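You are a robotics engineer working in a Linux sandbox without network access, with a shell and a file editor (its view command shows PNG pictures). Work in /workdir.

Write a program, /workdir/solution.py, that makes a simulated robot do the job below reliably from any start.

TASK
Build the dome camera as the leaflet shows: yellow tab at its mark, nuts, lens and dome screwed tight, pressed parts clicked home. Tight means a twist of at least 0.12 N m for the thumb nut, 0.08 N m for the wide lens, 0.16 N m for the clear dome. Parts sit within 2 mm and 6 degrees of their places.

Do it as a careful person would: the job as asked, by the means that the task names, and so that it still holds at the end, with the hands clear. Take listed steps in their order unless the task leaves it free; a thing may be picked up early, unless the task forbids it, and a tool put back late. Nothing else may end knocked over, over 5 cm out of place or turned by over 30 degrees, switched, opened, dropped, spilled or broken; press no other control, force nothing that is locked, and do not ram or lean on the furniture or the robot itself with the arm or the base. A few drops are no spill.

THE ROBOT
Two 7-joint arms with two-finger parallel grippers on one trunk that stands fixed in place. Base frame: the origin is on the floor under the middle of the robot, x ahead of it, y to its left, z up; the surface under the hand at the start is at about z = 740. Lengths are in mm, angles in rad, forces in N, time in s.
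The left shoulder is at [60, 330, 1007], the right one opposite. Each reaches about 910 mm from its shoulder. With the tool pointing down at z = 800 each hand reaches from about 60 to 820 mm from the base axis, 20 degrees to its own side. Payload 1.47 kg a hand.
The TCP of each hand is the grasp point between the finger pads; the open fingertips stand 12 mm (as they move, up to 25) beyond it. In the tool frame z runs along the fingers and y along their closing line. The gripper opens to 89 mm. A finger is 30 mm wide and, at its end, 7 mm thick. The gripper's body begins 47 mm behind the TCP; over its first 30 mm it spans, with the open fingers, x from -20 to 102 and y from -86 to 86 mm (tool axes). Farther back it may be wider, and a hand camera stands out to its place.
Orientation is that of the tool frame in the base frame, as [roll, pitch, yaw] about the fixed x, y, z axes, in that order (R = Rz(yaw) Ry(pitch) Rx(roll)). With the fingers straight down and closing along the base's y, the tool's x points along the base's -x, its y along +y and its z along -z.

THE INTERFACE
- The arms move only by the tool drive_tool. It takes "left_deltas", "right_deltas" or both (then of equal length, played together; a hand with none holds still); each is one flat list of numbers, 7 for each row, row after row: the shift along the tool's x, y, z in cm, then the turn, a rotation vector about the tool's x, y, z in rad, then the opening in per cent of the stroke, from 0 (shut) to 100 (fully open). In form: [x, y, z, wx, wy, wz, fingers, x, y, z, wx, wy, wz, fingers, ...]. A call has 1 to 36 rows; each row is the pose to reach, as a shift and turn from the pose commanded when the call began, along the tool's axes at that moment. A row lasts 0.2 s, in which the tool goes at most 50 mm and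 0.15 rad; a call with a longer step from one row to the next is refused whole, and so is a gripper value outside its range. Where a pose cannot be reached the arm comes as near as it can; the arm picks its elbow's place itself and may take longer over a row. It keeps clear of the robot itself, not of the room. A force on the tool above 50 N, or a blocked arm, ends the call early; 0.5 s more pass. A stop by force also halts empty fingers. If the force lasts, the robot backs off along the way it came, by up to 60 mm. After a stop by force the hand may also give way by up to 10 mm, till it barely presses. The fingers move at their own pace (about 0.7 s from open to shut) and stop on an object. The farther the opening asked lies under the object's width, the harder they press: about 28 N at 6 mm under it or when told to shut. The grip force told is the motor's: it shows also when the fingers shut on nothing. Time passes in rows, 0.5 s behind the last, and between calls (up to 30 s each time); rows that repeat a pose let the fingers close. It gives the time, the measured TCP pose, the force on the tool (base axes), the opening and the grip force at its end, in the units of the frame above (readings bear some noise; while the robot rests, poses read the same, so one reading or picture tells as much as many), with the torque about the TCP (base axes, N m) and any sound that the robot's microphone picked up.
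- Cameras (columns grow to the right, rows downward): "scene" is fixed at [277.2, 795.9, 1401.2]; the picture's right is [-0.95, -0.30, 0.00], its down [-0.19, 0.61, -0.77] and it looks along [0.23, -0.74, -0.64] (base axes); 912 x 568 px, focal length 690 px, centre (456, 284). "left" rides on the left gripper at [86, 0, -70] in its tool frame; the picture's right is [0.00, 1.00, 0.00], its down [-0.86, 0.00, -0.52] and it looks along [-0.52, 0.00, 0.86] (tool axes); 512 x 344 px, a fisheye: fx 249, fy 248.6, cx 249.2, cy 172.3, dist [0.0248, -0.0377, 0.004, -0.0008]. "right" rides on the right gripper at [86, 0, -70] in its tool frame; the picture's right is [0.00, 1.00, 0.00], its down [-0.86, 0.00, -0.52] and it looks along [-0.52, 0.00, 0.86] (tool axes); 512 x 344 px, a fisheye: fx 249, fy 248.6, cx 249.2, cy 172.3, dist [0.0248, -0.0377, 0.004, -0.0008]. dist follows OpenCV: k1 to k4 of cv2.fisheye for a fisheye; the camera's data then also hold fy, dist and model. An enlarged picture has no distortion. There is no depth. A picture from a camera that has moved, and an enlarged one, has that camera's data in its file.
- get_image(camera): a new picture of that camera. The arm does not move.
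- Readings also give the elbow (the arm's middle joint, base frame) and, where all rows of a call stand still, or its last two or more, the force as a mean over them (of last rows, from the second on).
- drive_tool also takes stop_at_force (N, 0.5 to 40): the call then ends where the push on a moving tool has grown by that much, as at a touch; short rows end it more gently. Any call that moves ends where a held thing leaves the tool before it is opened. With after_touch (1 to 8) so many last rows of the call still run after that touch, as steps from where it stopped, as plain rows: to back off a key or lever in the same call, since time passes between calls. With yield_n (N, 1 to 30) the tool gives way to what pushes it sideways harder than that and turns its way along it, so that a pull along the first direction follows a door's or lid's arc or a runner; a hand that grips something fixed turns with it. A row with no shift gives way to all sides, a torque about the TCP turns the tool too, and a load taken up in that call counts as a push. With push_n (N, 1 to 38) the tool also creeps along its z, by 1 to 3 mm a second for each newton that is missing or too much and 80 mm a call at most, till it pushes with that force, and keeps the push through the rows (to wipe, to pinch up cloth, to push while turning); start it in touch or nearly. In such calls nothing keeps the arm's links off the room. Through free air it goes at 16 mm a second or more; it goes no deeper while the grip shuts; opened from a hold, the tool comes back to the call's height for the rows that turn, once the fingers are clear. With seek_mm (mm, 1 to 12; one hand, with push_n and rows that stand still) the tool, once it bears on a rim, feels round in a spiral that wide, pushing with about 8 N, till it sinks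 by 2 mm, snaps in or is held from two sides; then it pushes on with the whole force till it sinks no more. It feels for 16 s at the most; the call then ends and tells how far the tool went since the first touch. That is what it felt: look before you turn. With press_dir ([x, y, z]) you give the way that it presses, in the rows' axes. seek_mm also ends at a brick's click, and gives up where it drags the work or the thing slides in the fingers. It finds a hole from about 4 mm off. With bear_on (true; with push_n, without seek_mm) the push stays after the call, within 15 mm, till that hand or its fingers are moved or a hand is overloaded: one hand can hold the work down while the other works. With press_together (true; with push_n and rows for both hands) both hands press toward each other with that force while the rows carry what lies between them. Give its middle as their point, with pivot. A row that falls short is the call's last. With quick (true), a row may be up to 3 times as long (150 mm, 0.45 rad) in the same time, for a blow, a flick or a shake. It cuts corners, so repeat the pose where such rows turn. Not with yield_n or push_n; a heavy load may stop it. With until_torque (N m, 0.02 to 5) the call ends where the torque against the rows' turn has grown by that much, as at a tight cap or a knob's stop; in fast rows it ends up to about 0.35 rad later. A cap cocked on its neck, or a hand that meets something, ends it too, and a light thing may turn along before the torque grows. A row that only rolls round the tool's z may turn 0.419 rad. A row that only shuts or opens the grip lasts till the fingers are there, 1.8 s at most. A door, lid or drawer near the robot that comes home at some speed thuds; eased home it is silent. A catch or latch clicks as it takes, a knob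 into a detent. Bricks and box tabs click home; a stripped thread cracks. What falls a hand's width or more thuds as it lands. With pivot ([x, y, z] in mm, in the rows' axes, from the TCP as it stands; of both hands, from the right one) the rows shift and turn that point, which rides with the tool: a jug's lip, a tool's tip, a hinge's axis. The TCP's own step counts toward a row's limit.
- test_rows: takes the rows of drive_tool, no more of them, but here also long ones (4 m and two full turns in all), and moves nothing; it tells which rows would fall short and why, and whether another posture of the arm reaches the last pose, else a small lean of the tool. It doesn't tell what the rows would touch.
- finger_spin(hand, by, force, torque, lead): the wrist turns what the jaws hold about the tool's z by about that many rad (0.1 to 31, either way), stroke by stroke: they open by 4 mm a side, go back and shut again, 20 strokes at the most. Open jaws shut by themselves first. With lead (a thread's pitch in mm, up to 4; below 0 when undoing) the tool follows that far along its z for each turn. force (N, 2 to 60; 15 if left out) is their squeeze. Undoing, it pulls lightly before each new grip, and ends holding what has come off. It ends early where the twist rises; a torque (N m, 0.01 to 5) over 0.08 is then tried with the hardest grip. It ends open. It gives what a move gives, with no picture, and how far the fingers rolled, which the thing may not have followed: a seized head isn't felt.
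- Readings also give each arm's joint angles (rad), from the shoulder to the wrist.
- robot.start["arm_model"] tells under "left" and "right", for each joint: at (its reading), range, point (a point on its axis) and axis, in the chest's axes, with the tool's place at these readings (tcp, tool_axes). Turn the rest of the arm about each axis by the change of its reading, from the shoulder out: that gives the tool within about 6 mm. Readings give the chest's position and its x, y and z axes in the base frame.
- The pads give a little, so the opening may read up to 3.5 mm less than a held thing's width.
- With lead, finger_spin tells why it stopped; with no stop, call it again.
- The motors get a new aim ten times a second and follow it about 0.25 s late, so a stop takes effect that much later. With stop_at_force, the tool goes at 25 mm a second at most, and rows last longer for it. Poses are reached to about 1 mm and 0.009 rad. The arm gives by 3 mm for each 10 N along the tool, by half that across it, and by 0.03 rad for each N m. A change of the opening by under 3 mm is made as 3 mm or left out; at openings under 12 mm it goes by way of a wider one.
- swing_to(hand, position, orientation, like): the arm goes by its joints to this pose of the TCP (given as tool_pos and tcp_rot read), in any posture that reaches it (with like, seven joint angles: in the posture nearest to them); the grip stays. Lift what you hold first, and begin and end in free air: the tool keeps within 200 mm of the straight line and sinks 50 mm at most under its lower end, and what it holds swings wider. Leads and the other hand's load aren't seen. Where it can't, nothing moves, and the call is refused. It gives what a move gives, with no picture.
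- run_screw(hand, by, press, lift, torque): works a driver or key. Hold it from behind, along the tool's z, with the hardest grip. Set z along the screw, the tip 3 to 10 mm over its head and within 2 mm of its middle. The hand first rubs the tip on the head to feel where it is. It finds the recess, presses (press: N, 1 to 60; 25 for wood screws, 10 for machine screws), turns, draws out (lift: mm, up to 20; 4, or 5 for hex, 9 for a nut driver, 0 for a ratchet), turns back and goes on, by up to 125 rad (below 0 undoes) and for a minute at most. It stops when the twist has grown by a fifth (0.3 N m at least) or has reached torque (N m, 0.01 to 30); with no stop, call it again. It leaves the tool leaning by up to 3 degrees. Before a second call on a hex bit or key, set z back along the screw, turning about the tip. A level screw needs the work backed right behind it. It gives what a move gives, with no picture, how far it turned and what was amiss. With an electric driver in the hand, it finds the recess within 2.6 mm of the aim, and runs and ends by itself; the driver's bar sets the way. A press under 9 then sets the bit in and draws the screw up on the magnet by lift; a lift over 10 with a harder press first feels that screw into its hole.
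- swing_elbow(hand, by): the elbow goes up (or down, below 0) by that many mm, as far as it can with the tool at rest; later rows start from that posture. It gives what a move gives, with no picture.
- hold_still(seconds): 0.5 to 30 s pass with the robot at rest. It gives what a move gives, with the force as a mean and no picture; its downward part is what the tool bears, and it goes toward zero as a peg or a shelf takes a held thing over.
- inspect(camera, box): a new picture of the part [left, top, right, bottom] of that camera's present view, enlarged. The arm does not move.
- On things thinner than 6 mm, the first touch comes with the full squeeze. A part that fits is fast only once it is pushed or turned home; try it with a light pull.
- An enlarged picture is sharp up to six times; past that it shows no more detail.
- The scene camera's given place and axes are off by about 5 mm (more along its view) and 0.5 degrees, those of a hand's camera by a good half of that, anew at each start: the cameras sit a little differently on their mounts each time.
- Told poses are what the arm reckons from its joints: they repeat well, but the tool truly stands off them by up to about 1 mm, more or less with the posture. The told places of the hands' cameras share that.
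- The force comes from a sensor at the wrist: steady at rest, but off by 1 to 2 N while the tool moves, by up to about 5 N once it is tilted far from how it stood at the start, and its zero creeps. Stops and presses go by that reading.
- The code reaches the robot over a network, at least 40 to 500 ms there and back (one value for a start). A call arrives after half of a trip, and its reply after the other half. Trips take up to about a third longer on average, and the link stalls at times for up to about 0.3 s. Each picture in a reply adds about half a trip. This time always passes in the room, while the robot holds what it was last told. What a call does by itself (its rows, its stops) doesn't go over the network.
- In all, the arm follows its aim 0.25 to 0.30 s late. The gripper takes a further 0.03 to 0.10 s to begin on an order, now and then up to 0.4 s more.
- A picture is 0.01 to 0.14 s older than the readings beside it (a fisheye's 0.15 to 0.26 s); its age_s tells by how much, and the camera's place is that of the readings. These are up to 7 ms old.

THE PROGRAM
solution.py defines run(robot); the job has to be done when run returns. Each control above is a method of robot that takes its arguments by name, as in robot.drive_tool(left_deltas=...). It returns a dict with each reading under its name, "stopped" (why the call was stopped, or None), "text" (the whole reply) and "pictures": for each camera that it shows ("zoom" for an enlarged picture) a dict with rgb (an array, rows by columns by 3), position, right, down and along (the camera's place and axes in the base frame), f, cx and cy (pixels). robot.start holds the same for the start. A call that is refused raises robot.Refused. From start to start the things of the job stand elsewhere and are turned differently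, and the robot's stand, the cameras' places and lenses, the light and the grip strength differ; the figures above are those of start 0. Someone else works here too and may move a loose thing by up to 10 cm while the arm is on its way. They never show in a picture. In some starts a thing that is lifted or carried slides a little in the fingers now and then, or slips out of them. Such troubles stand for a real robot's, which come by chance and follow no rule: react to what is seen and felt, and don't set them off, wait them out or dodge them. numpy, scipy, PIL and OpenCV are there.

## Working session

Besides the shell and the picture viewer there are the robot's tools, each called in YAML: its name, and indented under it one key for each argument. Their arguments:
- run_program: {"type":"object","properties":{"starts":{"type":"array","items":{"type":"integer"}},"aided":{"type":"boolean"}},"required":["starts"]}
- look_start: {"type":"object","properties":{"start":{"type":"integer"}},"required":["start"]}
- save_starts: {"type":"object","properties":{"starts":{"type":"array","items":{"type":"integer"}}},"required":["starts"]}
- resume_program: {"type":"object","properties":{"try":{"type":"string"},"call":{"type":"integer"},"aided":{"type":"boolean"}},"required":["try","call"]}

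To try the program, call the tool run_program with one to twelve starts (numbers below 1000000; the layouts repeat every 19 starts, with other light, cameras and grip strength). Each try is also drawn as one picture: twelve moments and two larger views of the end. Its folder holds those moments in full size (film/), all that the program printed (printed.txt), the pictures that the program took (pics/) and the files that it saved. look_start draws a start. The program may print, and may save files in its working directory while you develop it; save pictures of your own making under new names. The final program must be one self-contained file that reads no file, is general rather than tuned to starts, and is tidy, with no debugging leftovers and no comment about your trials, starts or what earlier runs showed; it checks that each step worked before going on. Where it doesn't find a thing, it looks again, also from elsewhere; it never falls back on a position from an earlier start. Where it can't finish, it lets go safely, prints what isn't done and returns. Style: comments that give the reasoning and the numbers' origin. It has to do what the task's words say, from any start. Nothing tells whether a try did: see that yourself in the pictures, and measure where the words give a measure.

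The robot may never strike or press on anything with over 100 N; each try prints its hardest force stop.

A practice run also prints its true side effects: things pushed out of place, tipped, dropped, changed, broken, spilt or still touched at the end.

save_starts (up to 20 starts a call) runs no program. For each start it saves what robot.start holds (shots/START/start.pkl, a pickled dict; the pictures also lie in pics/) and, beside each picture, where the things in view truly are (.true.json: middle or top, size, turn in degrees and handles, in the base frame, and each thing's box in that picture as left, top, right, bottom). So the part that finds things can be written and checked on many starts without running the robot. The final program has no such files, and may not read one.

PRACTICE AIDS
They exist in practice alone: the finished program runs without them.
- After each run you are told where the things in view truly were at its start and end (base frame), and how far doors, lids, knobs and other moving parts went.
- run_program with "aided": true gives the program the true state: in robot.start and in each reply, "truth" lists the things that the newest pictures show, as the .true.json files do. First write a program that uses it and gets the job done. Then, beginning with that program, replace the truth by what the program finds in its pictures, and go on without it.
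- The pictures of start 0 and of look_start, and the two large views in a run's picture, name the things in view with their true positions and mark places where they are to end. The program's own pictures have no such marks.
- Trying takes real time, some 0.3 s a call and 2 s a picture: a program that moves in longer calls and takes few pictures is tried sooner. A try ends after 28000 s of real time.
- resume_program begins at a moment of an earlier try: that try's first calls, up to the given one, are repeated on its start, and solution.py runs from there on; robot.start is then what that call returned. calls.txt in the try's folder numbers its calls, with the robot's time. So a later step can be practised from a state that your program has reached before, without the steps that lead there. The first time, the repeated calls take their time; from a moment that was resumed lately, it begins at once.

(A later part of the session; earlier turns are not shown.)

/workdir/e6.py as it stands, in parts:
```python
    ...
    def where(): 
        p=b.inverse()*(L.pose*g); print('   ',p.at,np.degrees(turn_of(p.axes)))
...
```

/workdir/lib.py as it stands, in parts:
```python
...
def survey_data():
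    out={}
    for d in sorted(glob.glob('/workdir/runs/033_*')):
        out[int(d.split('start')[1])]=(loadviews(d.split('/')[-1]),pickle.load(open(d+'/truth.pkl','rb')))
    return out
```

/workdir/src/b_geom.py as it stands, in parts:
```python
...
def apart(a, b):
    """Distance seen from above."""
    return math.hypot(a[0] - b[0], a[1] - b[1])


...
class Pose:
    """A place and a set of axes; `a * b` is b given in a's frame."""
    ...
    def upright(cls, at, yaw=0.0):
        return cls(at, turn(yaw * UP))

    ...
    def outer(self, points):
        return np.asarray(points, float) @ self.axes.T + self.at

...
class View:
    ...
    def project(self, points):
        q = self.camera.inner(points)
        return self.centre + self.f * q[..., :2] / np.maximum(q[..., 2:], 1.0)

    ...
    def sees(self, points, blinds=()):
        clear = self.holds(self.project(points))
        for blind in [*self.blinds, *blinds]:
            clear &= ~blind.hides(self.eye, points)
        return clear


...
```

View /workdir/tmp/m.png

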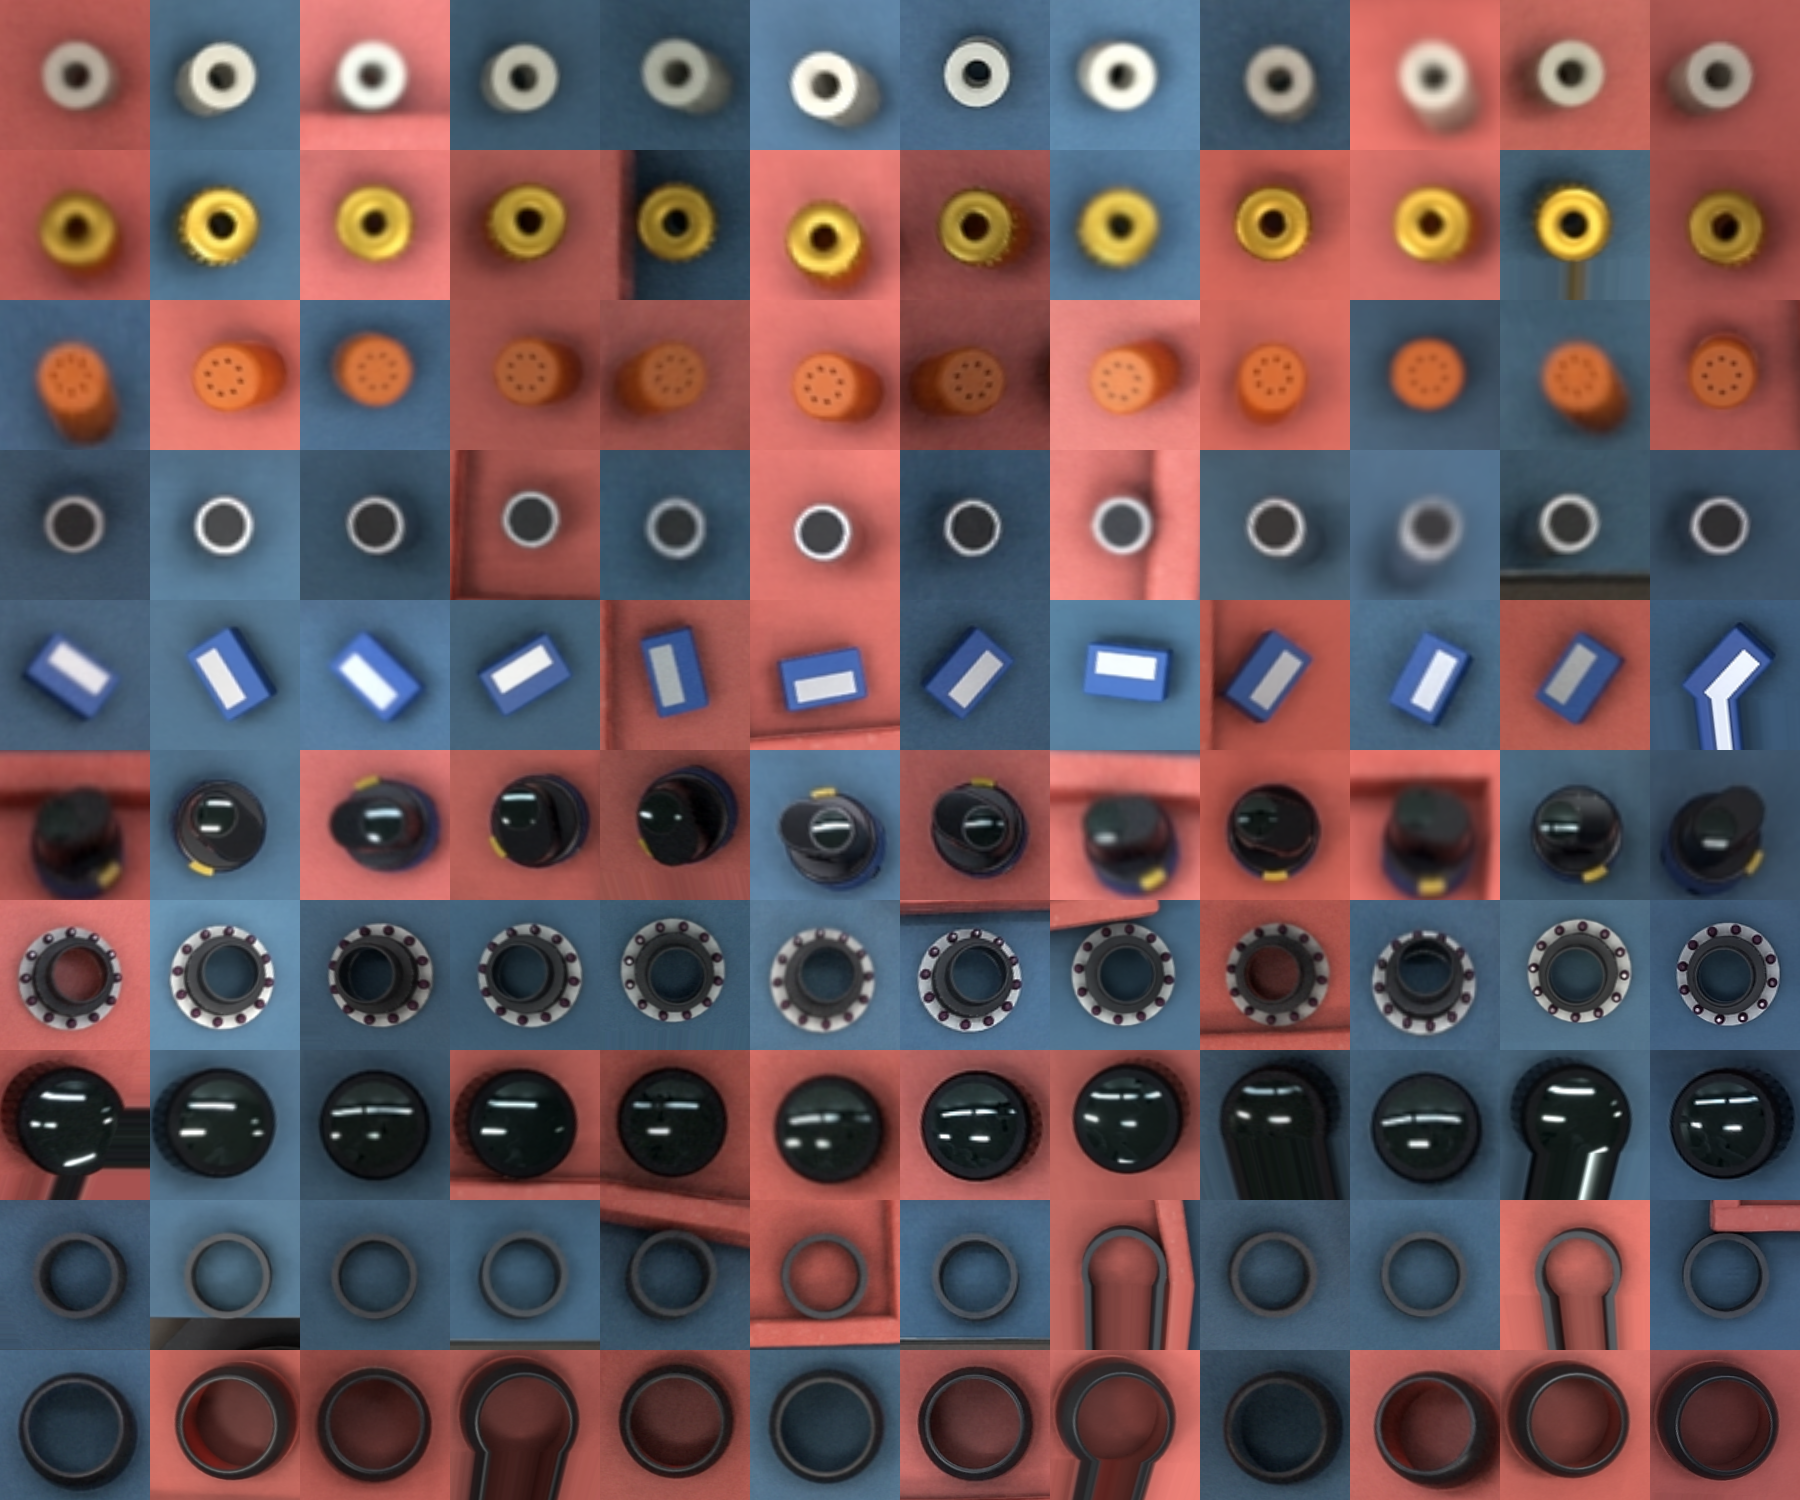

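```bash
cd /workdir; cat > t13.py <<'EOF'
from lib import *
D=survey_data()
def feat(c):
    l=np.log(np.asarray(c,np.float32)+12); return np.stack([l[...,0]-l[...,1],l[...,2]-l[...,1],l.mean(-1)],-1)
R=[];B=[];RB=[]
for s,(V,T) in D.items():
    for v in V:
        f=feat(v.rgb[::4,::4]).reshape(-1,3)
        red=f[(f[:,0]>0.35)&(abs(f[:,1])<0.25)]; blue=f[(f[:,0]<-0.12)&(f[:,1]>0.08)]
        if len(red)>800: R.append(np.median(red,0))
        if len(blue)>800: B.append(np.median(blue,0))
        if len(red)>800 and len(blue)>800: RB.append(R[-1]-B[-1])
for n,a in(('red',R),('blue',B),('diff',RB)):
    a=np.array(a); print(n,len(a),a.mean(0),a.std(0),a.min(0),a.max(0))
RED=np.mean(R,0); BLUE=RED-np.mean(RB,0); print(RED,BLUE)
def albedo(v):
    f=feat(cv2.GaussianBlur(v.rgb,(0,0),0.7)); s=f[::4,::4]
    red=(s[...,0]>0.35)&(abs(s[...,1])<0.25); blue=(s[...,0]<-0.12)&(s[...,1]>0.08)
    off=(s-np.where(red[...,None],RED,BLUE)).astype(np.float32); w=(red|blue).astype(np.float32)
    l=cv2.GaussianBlur(off*w[...,None],(0,0),12)/(cv2.GaussianBlur(w,(0,0),12)[...,None]+1e-3)
    return f-cv2.resize(l,f.shape[1::-1])
Z={'spacer sleeve':[(0,2,9),(3.7,5.6,10.4)],'thumb nut':[(0,2,10),(3.8,6.5,11.5)],'drying capsule':[(0,6,12.6)],'microphone':[(0,3.6,13.4),(4.7,5.3,13.4)],
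'night module':[(0,10,9)],'infrared ring':[(0,8,8),(12,16,9),(18,21.8,1.5)],'wide lens':[(0,13.5,12)],'light seal':[(0,11,5),(16,17.8,9.4),(21,24,5)],'dome liner':[(0,14,15),(21,25,16)],'camera base':[(0,45,3.5),(58,62,2)],'round board':[(0,10,26),(22,45,1.7)],'radio card':[(0,0,0),(1,1,1)]}
A={}
for s,(V,T) in D.items():
    for v in V:
        a=albedo(v)
        for t in T:
            for k,(r0,r1,z) in enumerate(Z[t['name']]):
                c=np.r_[t['centre'][:2],t['foot_top_z'][0]]
                an=np.linspace(0,6.28*7,100); rr=np.linspace(r0,r1,100)
                P=c+np.stack([rr*np.cos(an),rr*np.sin(an),0*an+z],1)
                if t['name']=='radio card':
                    xs,ys=np.meshgrid(np.linspace(-6,6,20),np.linspace(-3.5,-0.5,5) if k==0 else np.linspace(2.5,5.5,5))
                    P=Pose.upright(c,math.radians(t['yaw'])).outer(np.stack([xs.ravel(),ys.ravel(),0*xs.ravel()+6.5],1))
                if v.sees(P).all() and apart(v.eye,c)<190:
                    A.setdefault((t['name'],k),[]).append(np.median(cv2.remap(a,v.project(P)[None].astype(np.float32),None,1)[0],0))
for k,a in sorted(A.items()):
    a=np.array(a); print(k,len(a),np.median(a,0),a.std(0),a.min(0),a.max(0))
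EOF
python3 t13.py
```

```text
red 139 [ 0.59 -0.06  4.92] [0.03 0.02 0.14] [ 0.5  -0.11  4.58] [0.66 0.   5.23]
blue 144 [-0.28  0.2   4.69] [0.03 0.02 0.14] [-0.32  0.15  4.35] [-0.22  0.26  5.04]
diff 139 [ 0.87 -0.26  0.23] [0.01 0.01 0.05] [ 0.81 -0.27  0.05] [ 0.9  -0.24  0.35]
[ 0.59 -0.06  4.92] [-0.28  0.2   4.68]
('camera base', 0) 22 [-0.03  0.04  5.22] [0.   0.01 0.06] [-0.04  0.03  5.12] [-0.03  0.05  5.34]
('camera base', 1) 17 [-0.28  0.19  4.6 ] [0.   0.   0.02] [-0.29  0.19  4.57] [-0.27  0.2   4.63]
('dome liner', 0) 22 [ 0.52 -0.04  4.56] [0.35 0.09 0.2 ] [-0.3  -0.06  3.99] [0.59 0.19 4.73]
('dome liner', 1) 20 [0.23 0.01 4.12] [0.12 0.03 0.07] [-0.05 -0.    3.93] [0.29 0.1  4.23]
('drying capsule', 0) 19 [ 0.57 -0.51  4.81] [0.01 0.06 0.04] [ 0.54 -0.63  4.73] [ 0.6  -0.4   4.86]
('infrared ring', 0) 20 [-0.29  0.17  4.09] [0.28 0.07 0.13] [-0.31 -0.03  3.9 ] [0.52 0.19 4.42]
('infrared ring', 1) 20 [-0.02  0.05  4.17] [0.02 0.01 0.05] [-0.02  0.02  4.08] [0.06 0.06 4.25]
('infrared ring', 2) 20 [0.01 0.03 4.87] [0.03 0.01 0.07] [-0.01  0.01  4.74] [0.1  0.05 5.02]
('light seal', 0) 18 [-0.29  0.19  4.57] [0.36 0.1  0.13] [-0.31 -0.06  4.46] [0.58 0.2  4.87]
('light seal', 1) 18 [-0.05  0.07  4.6 ] [0.09 0.02 0.05] [-0.09  0.02  4.52] [0.25 0.1  4.69]
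('light seal', 2) 17 [-0.28  0.19  4.59] [0.37 0.1  0.13] [-0.29 -0.06  4.47] [0.6  0.19 4.88]
('microphone', 0) 21 [-0.01  0.03  4.27] [0.02 0.   0.04] [-0.03  0.02  4.22] [0.06 0.04 4.37]
('microphone', 1) 21 [-0.02  0.04  5.05] [0.1  0.02 0.14] [-0.07 -0.    4.75] [0.3  0.07 5.21]
('night module', 0) 16 [-0.04  0.04  4.01] [0.04 0.02 0.17] [-0.12  0.01  3.7 ] [0.06 0.08 4.25]
('radio card', 0) 27 [-0.02  0.03  5.41] [0.02 0.03 0.08] [-0.06 -0.04  5.27] [0.02 0.09 5.58]
('radio card', 1) 28 [-0.32  0.44  4.78] [0.09 0.03 0.04] [-0.36  0.33  4.7 ] [0.13 0.49 4.87]
('round board', 0) 18 [-0.    0.01  5.28] [0.02 0.01 0.09] [-0.03 -0.03  5.1 ] [0.04 0.03 5.44]
('round board', 1) 16 [-0.26 -0.18  4.45] [0.09 0.06 0.09] [-0.45 -0.3   4.28] [-0.16 -0.1   4.59]
('spacer sleeve', 0) 59 [ 0.03 -0.12  4.13] [0.1  0.05 0.27] [-0.21 -0.17  3.28] [0.43 0.11 4.6 ]
('spacer sleeve', 1) 57 [ 0.02 -0.07  5.32] [0.02 0.01 0.05] [-0.   -0.09  5.14] [ 0.09 -0.02  5.39]
('thumb nut', 0) 63 [ 0.49 -0.71  3.41] [0.23 0.28 0.19] [-0.06 -1.24  3.01] [ 0.83 -0.04  3.99]
('thumb nut', 1) 60 [ 0.21 -0.81  4.85] [0.03 0.05 0.12] [ 0.13 -0.92  4.61] [ 0.31 -0.64  5.15]
('wide lens', 0) 20 [-0.17 -0.    4.02] [0.03 0.01 0.15] [-0.25 -0.02  3.66] [-0.11  0.02  4.19]
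```

```bash
cd /workdir; cat e7.py; cut -c1-190 runs/022_start0/printed.txt | head -50; echo; grep -n "def main" -A32 e5.py | cut -c1-200 | head -50
```

```text
def main(robot,s):
    L,R=s.L,s.R; g=s.g
    st=s.bd.outer((*STUDS[0],0))
    def rel():
        T=tru(L); n=min([t for t in T if t['name']=='thumb nut'],key=lambda t:apart(t['centre'],st)); b=[t for t in T if t['name']=='camera base'][0]
        return 'nut %s %s base %s rel %.1f'%(n['yaw'],n['foot_top_z'],b['yaw'],n['yaw']-b['yaw'])
    def line(tag):
        print(tag,'z %.1f yaw %.1f'%(L.pose.at[2],math.degrees(yaw_of(L.pose))),L.read('ft_force'),'gap',L.gap,'twist %.3f'%twist(L,g),rel(),L.link.reading['stopped'] or '',L.link.reading.get('sound',''))
    print(tru(L,'thumb nut',st)); print(tru(L,'round board'))
    def regrip(yaw):
        L.set_gap(20); line('open')
        s.bd=deck(L,s.bd,span=0.3)
        n=find(L,NUT,Pose.upright((*s.bd.outer((*STUDS[0],0))[:2],756.7)),20,reach=2,zs=0.3)
        t=tool_for(L,g,np.r_[n.at[:2],756.7],yaw); L.go(t)
        L.opening=0; spin(L,g,0,pre=1,hold=1); line('grip')
    for F,a in ((8,0.15),(8,0.15),(10,0.15),(10,-0.15)):
        regrip(heading(s.bd.outer((*STUDS[0],0))-s.bd.at)+0.15)
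        for k in range(3):
            spin(L,g,a,step=0.05,hold=1,push_n=F); line('turn')
        L.drive([L.pose.shifted((0,0,F*0.45))]*2); line('unpress')
resumed [0.  0.1 0.1 0.  0.  0. ]
 view 0 [494.69  16.75 756.73] yaw 0.00 sup 0.89 135
 deck 1 [531.91  28.77 754.82] yaw 109.01 sup 0.77 255
grip t 427.9 [487.6  12.7 787.5] yaw -2.662 lean 0.007 F [ 0.6 -0.1 -0.2] T [-0.03  0.08 -0.01] gap 14.4 28.1 |  
-0.006902313914539673
press t 429.2 [488.2  12.8 784.8] yaw -2.657 lean 0.004 F [-5.   4.4 15.6] T [0.09 0.05 0.05] gap 14.4 28.2 |  
   twist -0.005
turn t 430.8 [488.5  14.  782.2] yaw -2.851 lean 0.008 F [-5.7  4.5 19.2] T [ 0.01 -0.06  0.1 ] gap 14.4 28.4 |  
   twist 0.048
unpress t 431.9 [488.6  13.9 782.3] yaw -2.852 lean 0.006 F [0.7 0.8 6.2] T [-0.06 -0.08  0.07] gap 14.4 27.9 |  
 view 2 [495.5   15.98 756.73] yaw 0.00 sup 0.89 135
 deck 3 [531.94  28.46 754.73] yaw 109.37 sup 0.78 256
grip t 436.4 [485.1  12.6 783.9] yaw -2.667 lean 0.005 F [ 0.1  0.  -0.3] T [-0.06 -0.01 -0.01] gap 14.8 27.5 |  
-0.00960671567803881
press t 437.6 [485.7  12.7 782.7] yaw -2.662 lean 0.002 F [-8.6  4.9 19.7] T [0.09 0.01 0.08] gap 14.8 28.3 |  
   twist 0.008
turn t 439.4 [485.7  14.4 782.2] yaw -2.859 lean 0.002 F [-7.7  5.4 19.6] T [0.08 0.   0.13] gap 14.8 28.1 |  
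   twist 0.066
unpress t 440.4 [485.9  14.3 782.3] yaw -2.861 lean 0.003 F [-1.1  1.9  5.3] T [-0.01 -0.04  0.09] gap 14.8 27.6 |  
 view 4 [495.79  17.17 756.71] yaw 0.00 sup 0.92 135
 deck 5 [532.37  28.97 754.69] yaw 108.15 sup 0.79 255
grip t 445.3 [487.2  12.9 783.8] yaw -2.660 lean 0.010 F [0.2 0.5 0. ] T [-0.08  0.05  0.01] gap 15.2 28.3 |  
0.007059586942736913
press t 446.5 [487.9  12.8 782.3] yaw -2.653 lean 0.002 F [-12.    7.2  28. ] T [ 0.15 -0.03  0.13] gap 15.2 27.9 |  
   twist 0.026
turn t 448.3 [487.8  14.9 782.2] yaw -2.903 lean 0.005 F [-12.1   6.8  27.5] T [ 0.03 -0.12  0.23] gap 15.2 27.9 |  
   twist 0.149
unpress t 449.4 [488.1  14.8 782.4] yaw -2.906 lean 0.002 F [-2.7  1.6  9. ] T [-0.06 -0.12  0.14] gap 15.2 27.9 |  
 view 6 [496.78  16.64 756.78] yaw 0.00 sup 0.89 135
 deck 7 [533.27  29.05 754.76] yaw 107.96 sup 0.78 256
grip t 454.3 [486.8  13.5 782.7] yaw -2.681 lean 0.008 F [-0.4  0.2  2.4] T [-0.13  0.01  0.02] gap 15.2 26.6 |  
0.016924771042059604
press t 455.5 [487.3  13.3 782.2] yaw -2.674 lean 0.005 F [-13.6   6.7  31. ] T [ 0.24 -0.04  0.13] gap 14.8 26.9 |  
   twist 0.026
turn t 457.3 [488.   15.5 781.9] yaw -2.921 lean 0.001 F [-11.2   6.4  29. ] T [ 0.05 -0.07  0.22] gap 14.8 25.9 |  
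   twist 0.145
unpress t 458.4 [488.2  15.5 782.1] yaw -2.926 lean 0.003 F [-0.5  1.   8.8] T [-0.09 -0.06  0.08] gap 14.4 25.5 |  
 view 8 [497.73  17.7  756.75] yaw 0.00 sup 0.88 135
 deck 9 [534.37  29.05 754.95] yaw 106.21 sup 0.77 256
grip t 463.0 [487.7  13.4 783. ] yaw -2.686 lean 0.008 F [ 1.  -1.6  1.9] T [-0.15  0.02 -0.04] gap 14.8 27.7 |  
-0.023912617923600894
press t 464.2 [488.1  13.4 782.4] yaw -2.683 lean 0.002 F [-7.5  2.5 19.4] T [-0.05 -0.13  0.08] gap 14.8 27.6 |  
   twist 0.032
turn t 465.6 [489.2  11.8 782.2] yaw -2.535 lean 0.004 F [-6.4  2.1 19. ] T [ 0.16  0.06 -0.02] gap 14.8 28.6 |  
   twist -0.066
unpress t 466.6 [489.4  11.8 782.3] yaw -2.535 lean 0.005 F [-1.1 -1.1  6.6] T [ 0.02 -0.02  0.  ] gap 14.8 27.8 |  
 view 10 [498.17  18.35 756.73] yaw -0.00 sup 0.90 135
 deck 11 [534.97  29.86 755.04] yaw 107.06 sup 0.80 256
grip t 471.1 [489.3  14.5 784. ] yaw -2.702 lean 0.002 F [ 0.5  0.3 -0.1] T [-0.05  0.07  0.01] gap 14.4 28.0 |  
0.009441608328247019

1:def main(robot,s):
2-    L,R=s.L,s.R
3-    R.travel(at((450,-400),950,-0.3),950); L.travel(at((450,80),880,0),880)
4-    for h in (L,R): print(h.calibrate(),h.mount.at)
5-    J=[(L,'base',(524,42,740),112,25,4),(L,'sleeve',(386,10,740),13,11,4),(L,'module',(720,67,740),25,20,3),(L,'board',(598,287,748),96,30,4),(L,'nut',(485,292,748),15,12,4),
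6-       (L,'capsule',(526,372,748),14,14,4),(L,'mic',(512,436,748),12,14,4),(L,'card',(477,399,748),22,7,4),None,
7-       (R,'ir',(511,-159,748),45,15,4),(R,'lens',(408,-251,748),30,13,4),(R,'seal',(414,-163,748),37,10,4),(R,'liner',(622,-170,748),53,24,4),(R,'housing',(584,-310,748),112,43,4),(R,'dome',(651,-29
8-    for j in J:
9-        if j is None: L.travel(at((400,450),950,0.6),900); continue
10-        h,name,p,w,ht,n=j; p=np.array(p,float); TAG[0]=name
11-        h.opening=min(STROKE,w+12)
12-        turns=[0.5,2.07,3.64,5.21] if n==4 else [0.4,1.2,5.2]
13-        if h.wrist>0: turns=turns[::-1]
14-        for wt in turns:
15-            yaw=h.azimuth(p)+h.outward*wt
16-            z=p[2]+ht+(15 if w<90 else 25)+tip_depth(h.opening)
17-            t=at(p+(15*level(yaw) if w>90 else 0),max(z,800),yaw)
18-            h.travel(t,860 if wt==turns[0] else t.at[2])
19-            if np.linalg.norm(h.pose.at-t.at)>3: show(h,name+' short')
20-            h.look(p+ht/2*UP,max(w,ht)*0.6+8)
```

```bash
cd /workdir; cut -c1-170 runs/022_start0/printed.txt | tail -n +51 | grep -v "view\|deck"; echo; cut -c1-170 runs/021_start0/printed.txt | grep -v "view\|deck" | tail -32; echo; sed -n '/def main/,$p' runs/020_start0/solution.py | cut -c1-200; cut -c1-170 runs/020_start0/printed.txt | grep -v "view\|deck" | tail -32
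```

```text
press t 472.4 [489.9  14.5 782.4] yaw -2.701 lean 0.003 F [-7.8  3.6 18.7] T [0.14 0.08 0.09] gap 14.4 28.1 |  
   twist 0.033
turn t 473.8 [490.8  13.  782.5] yaw -2.556 lean 0.003 F [-8.4  4.4 19.8] T [ 0.16 -0.04  0.03] gap 14.4 28.1 |  
   twist -0.042
unpress t 474.8 [491.   13.  782.6] yaw -2.556 lean 0.002 F [0.1 0.3 4.5] T [ 0.03 -0.06  0.02] gap 14.4 27.6 |  
grip t 479.1 [489.6  15.1 784.3] yaw -2.693 lean 0.007 F [ 0.1  0.4 -0.3] T [-0.06  0.02  0.02] gap 14.8 27.8 |  
0.017261508124548686
real 288

   twist -0.024
turn t 403.4 [491.6   9.5 785.8] yaw -2.091 lean 0.011 F [-1.1  1.3  6.8] T [-0.04  0.05 -0.03] gap 14.4 28.2 |  
   twist -0.044
turn t 404.8 [491.3   9.8 785.5] yaw -2.140 lean 0.014 F [-1.8  1.4  6.3] T [0.   0.08 0.06] gap 14.4 27.8 |  
   twist 0.040
turn t 406.1 [491.1  10.  785.3] yaw -2.187 lean 0.013 F [-1.   1.1  6.3] T [-0.06  0.08  0.09] gap 14.4 27.8 |  
   twist 0.077
turn t 407.3 [491.1  10.2 785.2] yaw -2.240 lean 0.007 F [-1.2  1.2  6.6] T [-0.08  0.05  0.09] gap 14.4 28.0 |  
   twist 0.075
turn t 408.8 [491.   10.6 785.1] yaw -2.285 lean 0.011 F [-1.4  0.8  6.7] T [0.04 0.02 0.11] gap 14.4 28.0 |  
   twist 0.096
turn t 410.0 [491.   10.8 785. ] yaw -2.334 lean 0.008 F [-0.9  1.   6.4] T [-0.05  0.06  0.1 ] gap 14.4 27.9 |  
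   twist 0.088
turn t 411.2 [490.5  11.  785. ] yaw -2.390 lean 0.014 F [-0.4  1.4  6.2] T [-0.06  0.02  0.11] gap 14.4 27.5 |  
   twist 0.098
turn t 412.7 [490.6  11.4 785. ] yaw -2.435 lean 0.011 F [-0.2  1.   4.5] T [-0.03  0.07  0.13] gap 14.4 28.1 |  
   twist 0.122
turn t 413.9 [489.9  11.7 784.9] yaw -2.486 lean 0.007 F [0.1 0.6 4. ] T [-0.11  0.    0.12] gap 14.4 27.9 |  
   twist 0.116
turn t 415.2 [489.9  12.1 784.8] yaw -2.538 lean 0.013 F [-0.1  1.1  5.1] T [-0.05  0.01  0.1 ] gap 14.4 28.0 |  
   twist 0.091
turn t 416.6 [489.4  12.2 784.9] yaw -2.587 lean 0.010 F [0.  0.4 4.6] T [-0.1   0.05  0.1 ] gap 14.4 28.0 |  
   twist 0.097
turn t 417.8 [489.6  12.8 784.8] yaw -2.634 lean 0.014 F [0.8 0.2 3.5] T [0.01 0.05 0.08] gap 14.8 27.8 |  
   twist 0.082
turn t 419.1 [489.1  13.3 784.8] yaw -2.687 lean 0.013 F [1.7 0.5 3.8] T [0.05 0.03 0.08] gap 14.8 27.8 |  
   twist 0.082
turn t 420.5 [488.7  13.8 784.7] yaw -2.737 lean 0.016 F [1.5 0.7 3.9] T [0.03 0.   0.09] gap 14.8 27.5 |  
   twist 0.089
unpress t 421.5 [487.3  14.2 786.3] yaw -2.741 lean 0.009 F [ 0.5  0.5 -0.3] T [-0.03  0.14  0.04] gap 14.4 28.1 |  
CK n3 clock 424.2
real 116

def main(robot,s):
    L,R=s.L,s.R; g=s.g
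    def nut():
        p=find(L,NUT,Pose.upright(foot(L,g)),20,reach=2,zs=2); return p
    spin(L,g,0.9); s.bd=deck(L,s.bd); n=nut()
    spin(L,g,-1.1)
    for i in range(14):
        L.opening=9
        r=spin(L,g,2.2,step=0.37,dz=0.28,pre=1,z0=2,until_torque=0.1,quick=True); show(L,'turn')
        if r['stopped']: print(r['text']); break
        L.drive([L.pose.shifted((0,0,2))])
        L.opening=20
        if i%4==3:
            spin(L,g,-1.1,step=0.37,pre=1,quick=True); nut(); s.bd=deck(L,s.bd); spin(L,g,-1.1,step=0.37,quick=True)
        else: spin(L,g,-2.2,step=0.37,pre=1,quick=True)
    checkpoint(s,'n2')
turn t 338.9 [487.   20.6 789.4] yaw -3.554 lean 0.005 F [-0.7  0.   3.5] T [-0.05  0.02  0.01] gap 14.4 19.6 |  
turn t 345.2 [487.3  20.5 788.7] yaw -3.550 lean 0.006 F [-0.4  0.6  4.1] T [-0.03  0.06  0.01] gap 14.8 27.7 |  
turn t 352.6 [487.   20.6 788.4] yaw -3.547 lean 0.004 F [-0.8  0.   3.6] T [-0.02  0.04  0.  ] gap 15.2 19.0 |  
turn t 359.1 [487.5  20.2 788.6] yaw -3.550 lean 0.003 F [-1.5  0.8  6.1] T [0.03 0.04 0.02] gap 15.2 27.8 |  
turn t 365.8 [486.3  20.4 787.5] yaw -3.550 lean 0.005 F [-1.4  0.8  3.6] T [-0.06  0.12  0.  ] gap 14.4 19.5 |  
turn t 372.3 [487.4  19.9 787.4] yaw -3.554 lean 0.003 F [ 1.7 -1.2  3.1] T [-0.08  0.04  0.  ] gap 14.4 20.3 |  
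turn t 380.4 [486.9  21.  787.2] yaw -3.542 lean 0.004 F [-1.7  1.6  3.8] T [-0.01 -0.02  0.01] gap 15.2 27.6 |  
turn t 386.2 [486.9  20.8 787.2] yaw -3.552 lean 0.002 F [-1.   1.8  4.5] T [-0.06  0.05  0.02] gap 15.2 17.9 |  
turn t 392.0 [486.7  15.6 786.5] yaw -2.948 lean 0.003 F [-0.1  0.9  0. ] T [-0.07  0.07 -0.03] gap 14.4 27.6 | stopped in row 7 (left hand): the torque grew by the amoun
clock: 392.0
left_tool_pos: [486.7, 15.6, 786.5]
left_tcp_rot: [3.14, -0.003, 0.194]
left_ft_force: [-0.1, 0.9, 0.0]
left_torque: [-0.07, 0.07, -0.03]
left_finger_gap: 14.4
left_gripper_force: 27.6
left_joint angles: [1.45, 0.681, -0.897, 1.958, 0.712, 0.85, 0.356]
left_elbow: [126.0, 125.8, 1214.0]
right_tool_pos: [449.7, -380.0, 950.3]
right_tcp_rot: [-3.138, -0.004, 2.843]
right_ft_force: [0.5, 0.4, -0.5]
right_torque: [-0.03, 0.07, -0.01]
right_finger_gap: 30.0
right_gripper_force: 0.0
right_joint angles: [0.457, -0.276, -0.546, 2.334, -0.166, 1.054, -2.834]
right_elbow: [39.0, -371.0, 1301.1]
left joints allow a turn about the tool's z of: [4.538, -2.967]
chest position: [-0.0, -0.0, 1007.0]
chest axes: [[1.0, 0.0, 0.0], [0.0, 1.0, 0.0], [0.0, 0.0, 1.0]]
stopped in row 7 (left hand): the torque grew by the amount asked; the commanded pose is now the measured one
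CK n2 clock 393.2
real 198
```

```bash
cd /workdir; cut -c1-150 runs/023_start0/printed.txt | grep -v "view\|deck"; grep -h "gripped" runs/01[45]_start{19,38,57}/printed.txt 2>/dev/null | cut -c1-160 | head; grep -h "gripper_force" -r runs/015_start57/*.txt | head -3
```

```text
resumed [ 0.2 -0.1 -0.1  0.   0.   0. ]
[{'name': 'thumb nut', 'centre': [495.0, 18.0, 763.0], 'size': [15.0, 15.0, 12.0], 'yaw': 79.0, 'tilt': 0, 'foot_top_z': [757.0, 769.0]}]
[{'name': 'round board', 'centre': [526.0, 41.0, 770.0], 'size': [96.0, 96.0, 30.0], 'yaw': 127.0, 'tilt': 0, 'foot_top_z': [755.0, 785.0]}]
open z 786.6 yaw -168.8 [ 0.3  0.6 -0.3] gap 19.6 twist -0.005 nut 79.0 [757.0, 769.0] base 127.0 rel -48.0  
grip z 787.7 yaw -139.1 [ 0.3  0.3 -0.3] gap 15.2 twist 0.010 nut 79.0 [757.0, 769.0] base 127.0 rel -48.0  
turn z 787.2 yaw -147.2 [-3.8  2.7  8.4] gap 15.2 twist 0.082 nut 76.0 [757.0, 769.0] base 126.0 rel -50.0  
turn z 786.8 yaw -156.1 [-1.8  2.5  8. ] gap 15.2 twist 0.034 nut 76.0 [757.0, 769.0] base 126.0 rel -50.0  
turn z 786.1 yaw -164.7 [-2.4  2.6  7.6] gap 14.8 twist -0.038 nut 76.0 [757.0, 769.0] base 126.0 rel -50.0  
unpress z 786.1 yaw -164.7 [ 1.8  0.7 -0.1] gap 14.8 twist 0.008 nut 76.0 [757.0, 769.0] base 126.0 rel -50.0  
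open z 786.2 yaw -164.7 [ 0.3  0.3 -0.1] gap 19.9 twist -0.002 nut 76.0 [757.0, 769.0] base 126.0 rel -50.0  
grip z 787.1 yaw -136.8 [0.1 0.5 0. ] gap 14.8 twist 0.007 nut 75.0 [757.0, 769.0] base 125.0 rel -50.0  
turn z 786.9 yaw -145.0 [-1.8  2.7  7.4] gap 14.8 twist 0.112 nut 68.0 [757.0, 769.0] base 123.0 rel -55.0  
turn z 786.6 yaw -153.8 [-1.4  1.8  6.5] gap 15.2 twist 0.091 nut 66.0 [757.0, 769.0] base 122.0 rel -56.0  
turn z 786.0 yaw -162.3 [-0.5  3.   7.4] gap 15.2 twist 0.053 nut 66.0 [757.0, 769.0] base 122.0 rel -56.0  
unpress z 786.0 yaw -162.4 [2.  1.7 2.1] gap 15.2 twist 0.050 nut 66.0 [757.0, 769.0] base 122.0 rel -56.0  
open z 785.0 yaw -162.6 [ 0.3  0.4 -0.4] gap 20.3 twist -0.003 nut 66.0 [757.0, 769.0] base 122.0 rel -56.0  
grip z 787.7 yaw -135.6 [ 0.   0.6 -0.5] gap 14.4 twist -0.004 nut 66.0 [757.0, 769.0] base 122.0 rel -56.0  
turn z 787.1 yaw -143.7 [-3.1  2.5  9.2] gap 14.4 twist 0.126 nut 63.0 [757.0, 769.0] base 120.0 rel -57.0  
turn z 787.0 yaw -152.2 [-2.8  2.8 10.2] gap 14.8 twist 0.127 nut 56.0 [757.0, 769.0] base 118.0 rel -62.0  
turn z 786.3 yaw -160.9 [-0.5  2.1  7.7] gap 15.2 twist 0.081 nut 55.0 [757.0, 769.0] base 117.0 rel -62.0  
unpress z 786.4 yaw -161.2 [2.6 1.3 2.1] gap 15.2 twist 0.026 nut 54.0 [757.0, 769.0] base 117.0 rel -63.0  
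open z 785.4 yaw -161.6 [ 0.4  0.6 -0.4] gap 19.9 twist -0.004 nut 54.0 [757.0, 769.0] base 117.0 rel -63.0  
grip z 787.5 yaw -139.5 [-0.5  0.2 -0.2] gap 14.8 twist -0.004 nut 54.0 [757.0, 769.0] base 117.0 rel -63.0  
turn z 786.9 yaw -131.1 [-3.6  2.1 10. ] gap 15.2 twist -0.066 nut 56.0 [757.0, 769.0] base 119.0 rel -63.0  
turn z 785.9 yaw -122.3 [-1.6  1.6  9.4] gap 15.2 twist 0.000 nut 57.0 [757.0, 769.0] base 119.0 rel -62.0  
turn z 785.2 yaw -113.6 [-0.7  0.4  7.2] gap 15.2 twist 0.043 nut 57.0 [757.0, 769.0] base 119.0 rel -62.0  
unpress z 785.1 yaw -113.8 [2.6 0.1 1.4] gap 15.2 twist -0.010 nut 57.0 [757.0, 769.0] base 118.0 rel -61.0  
real 168
```

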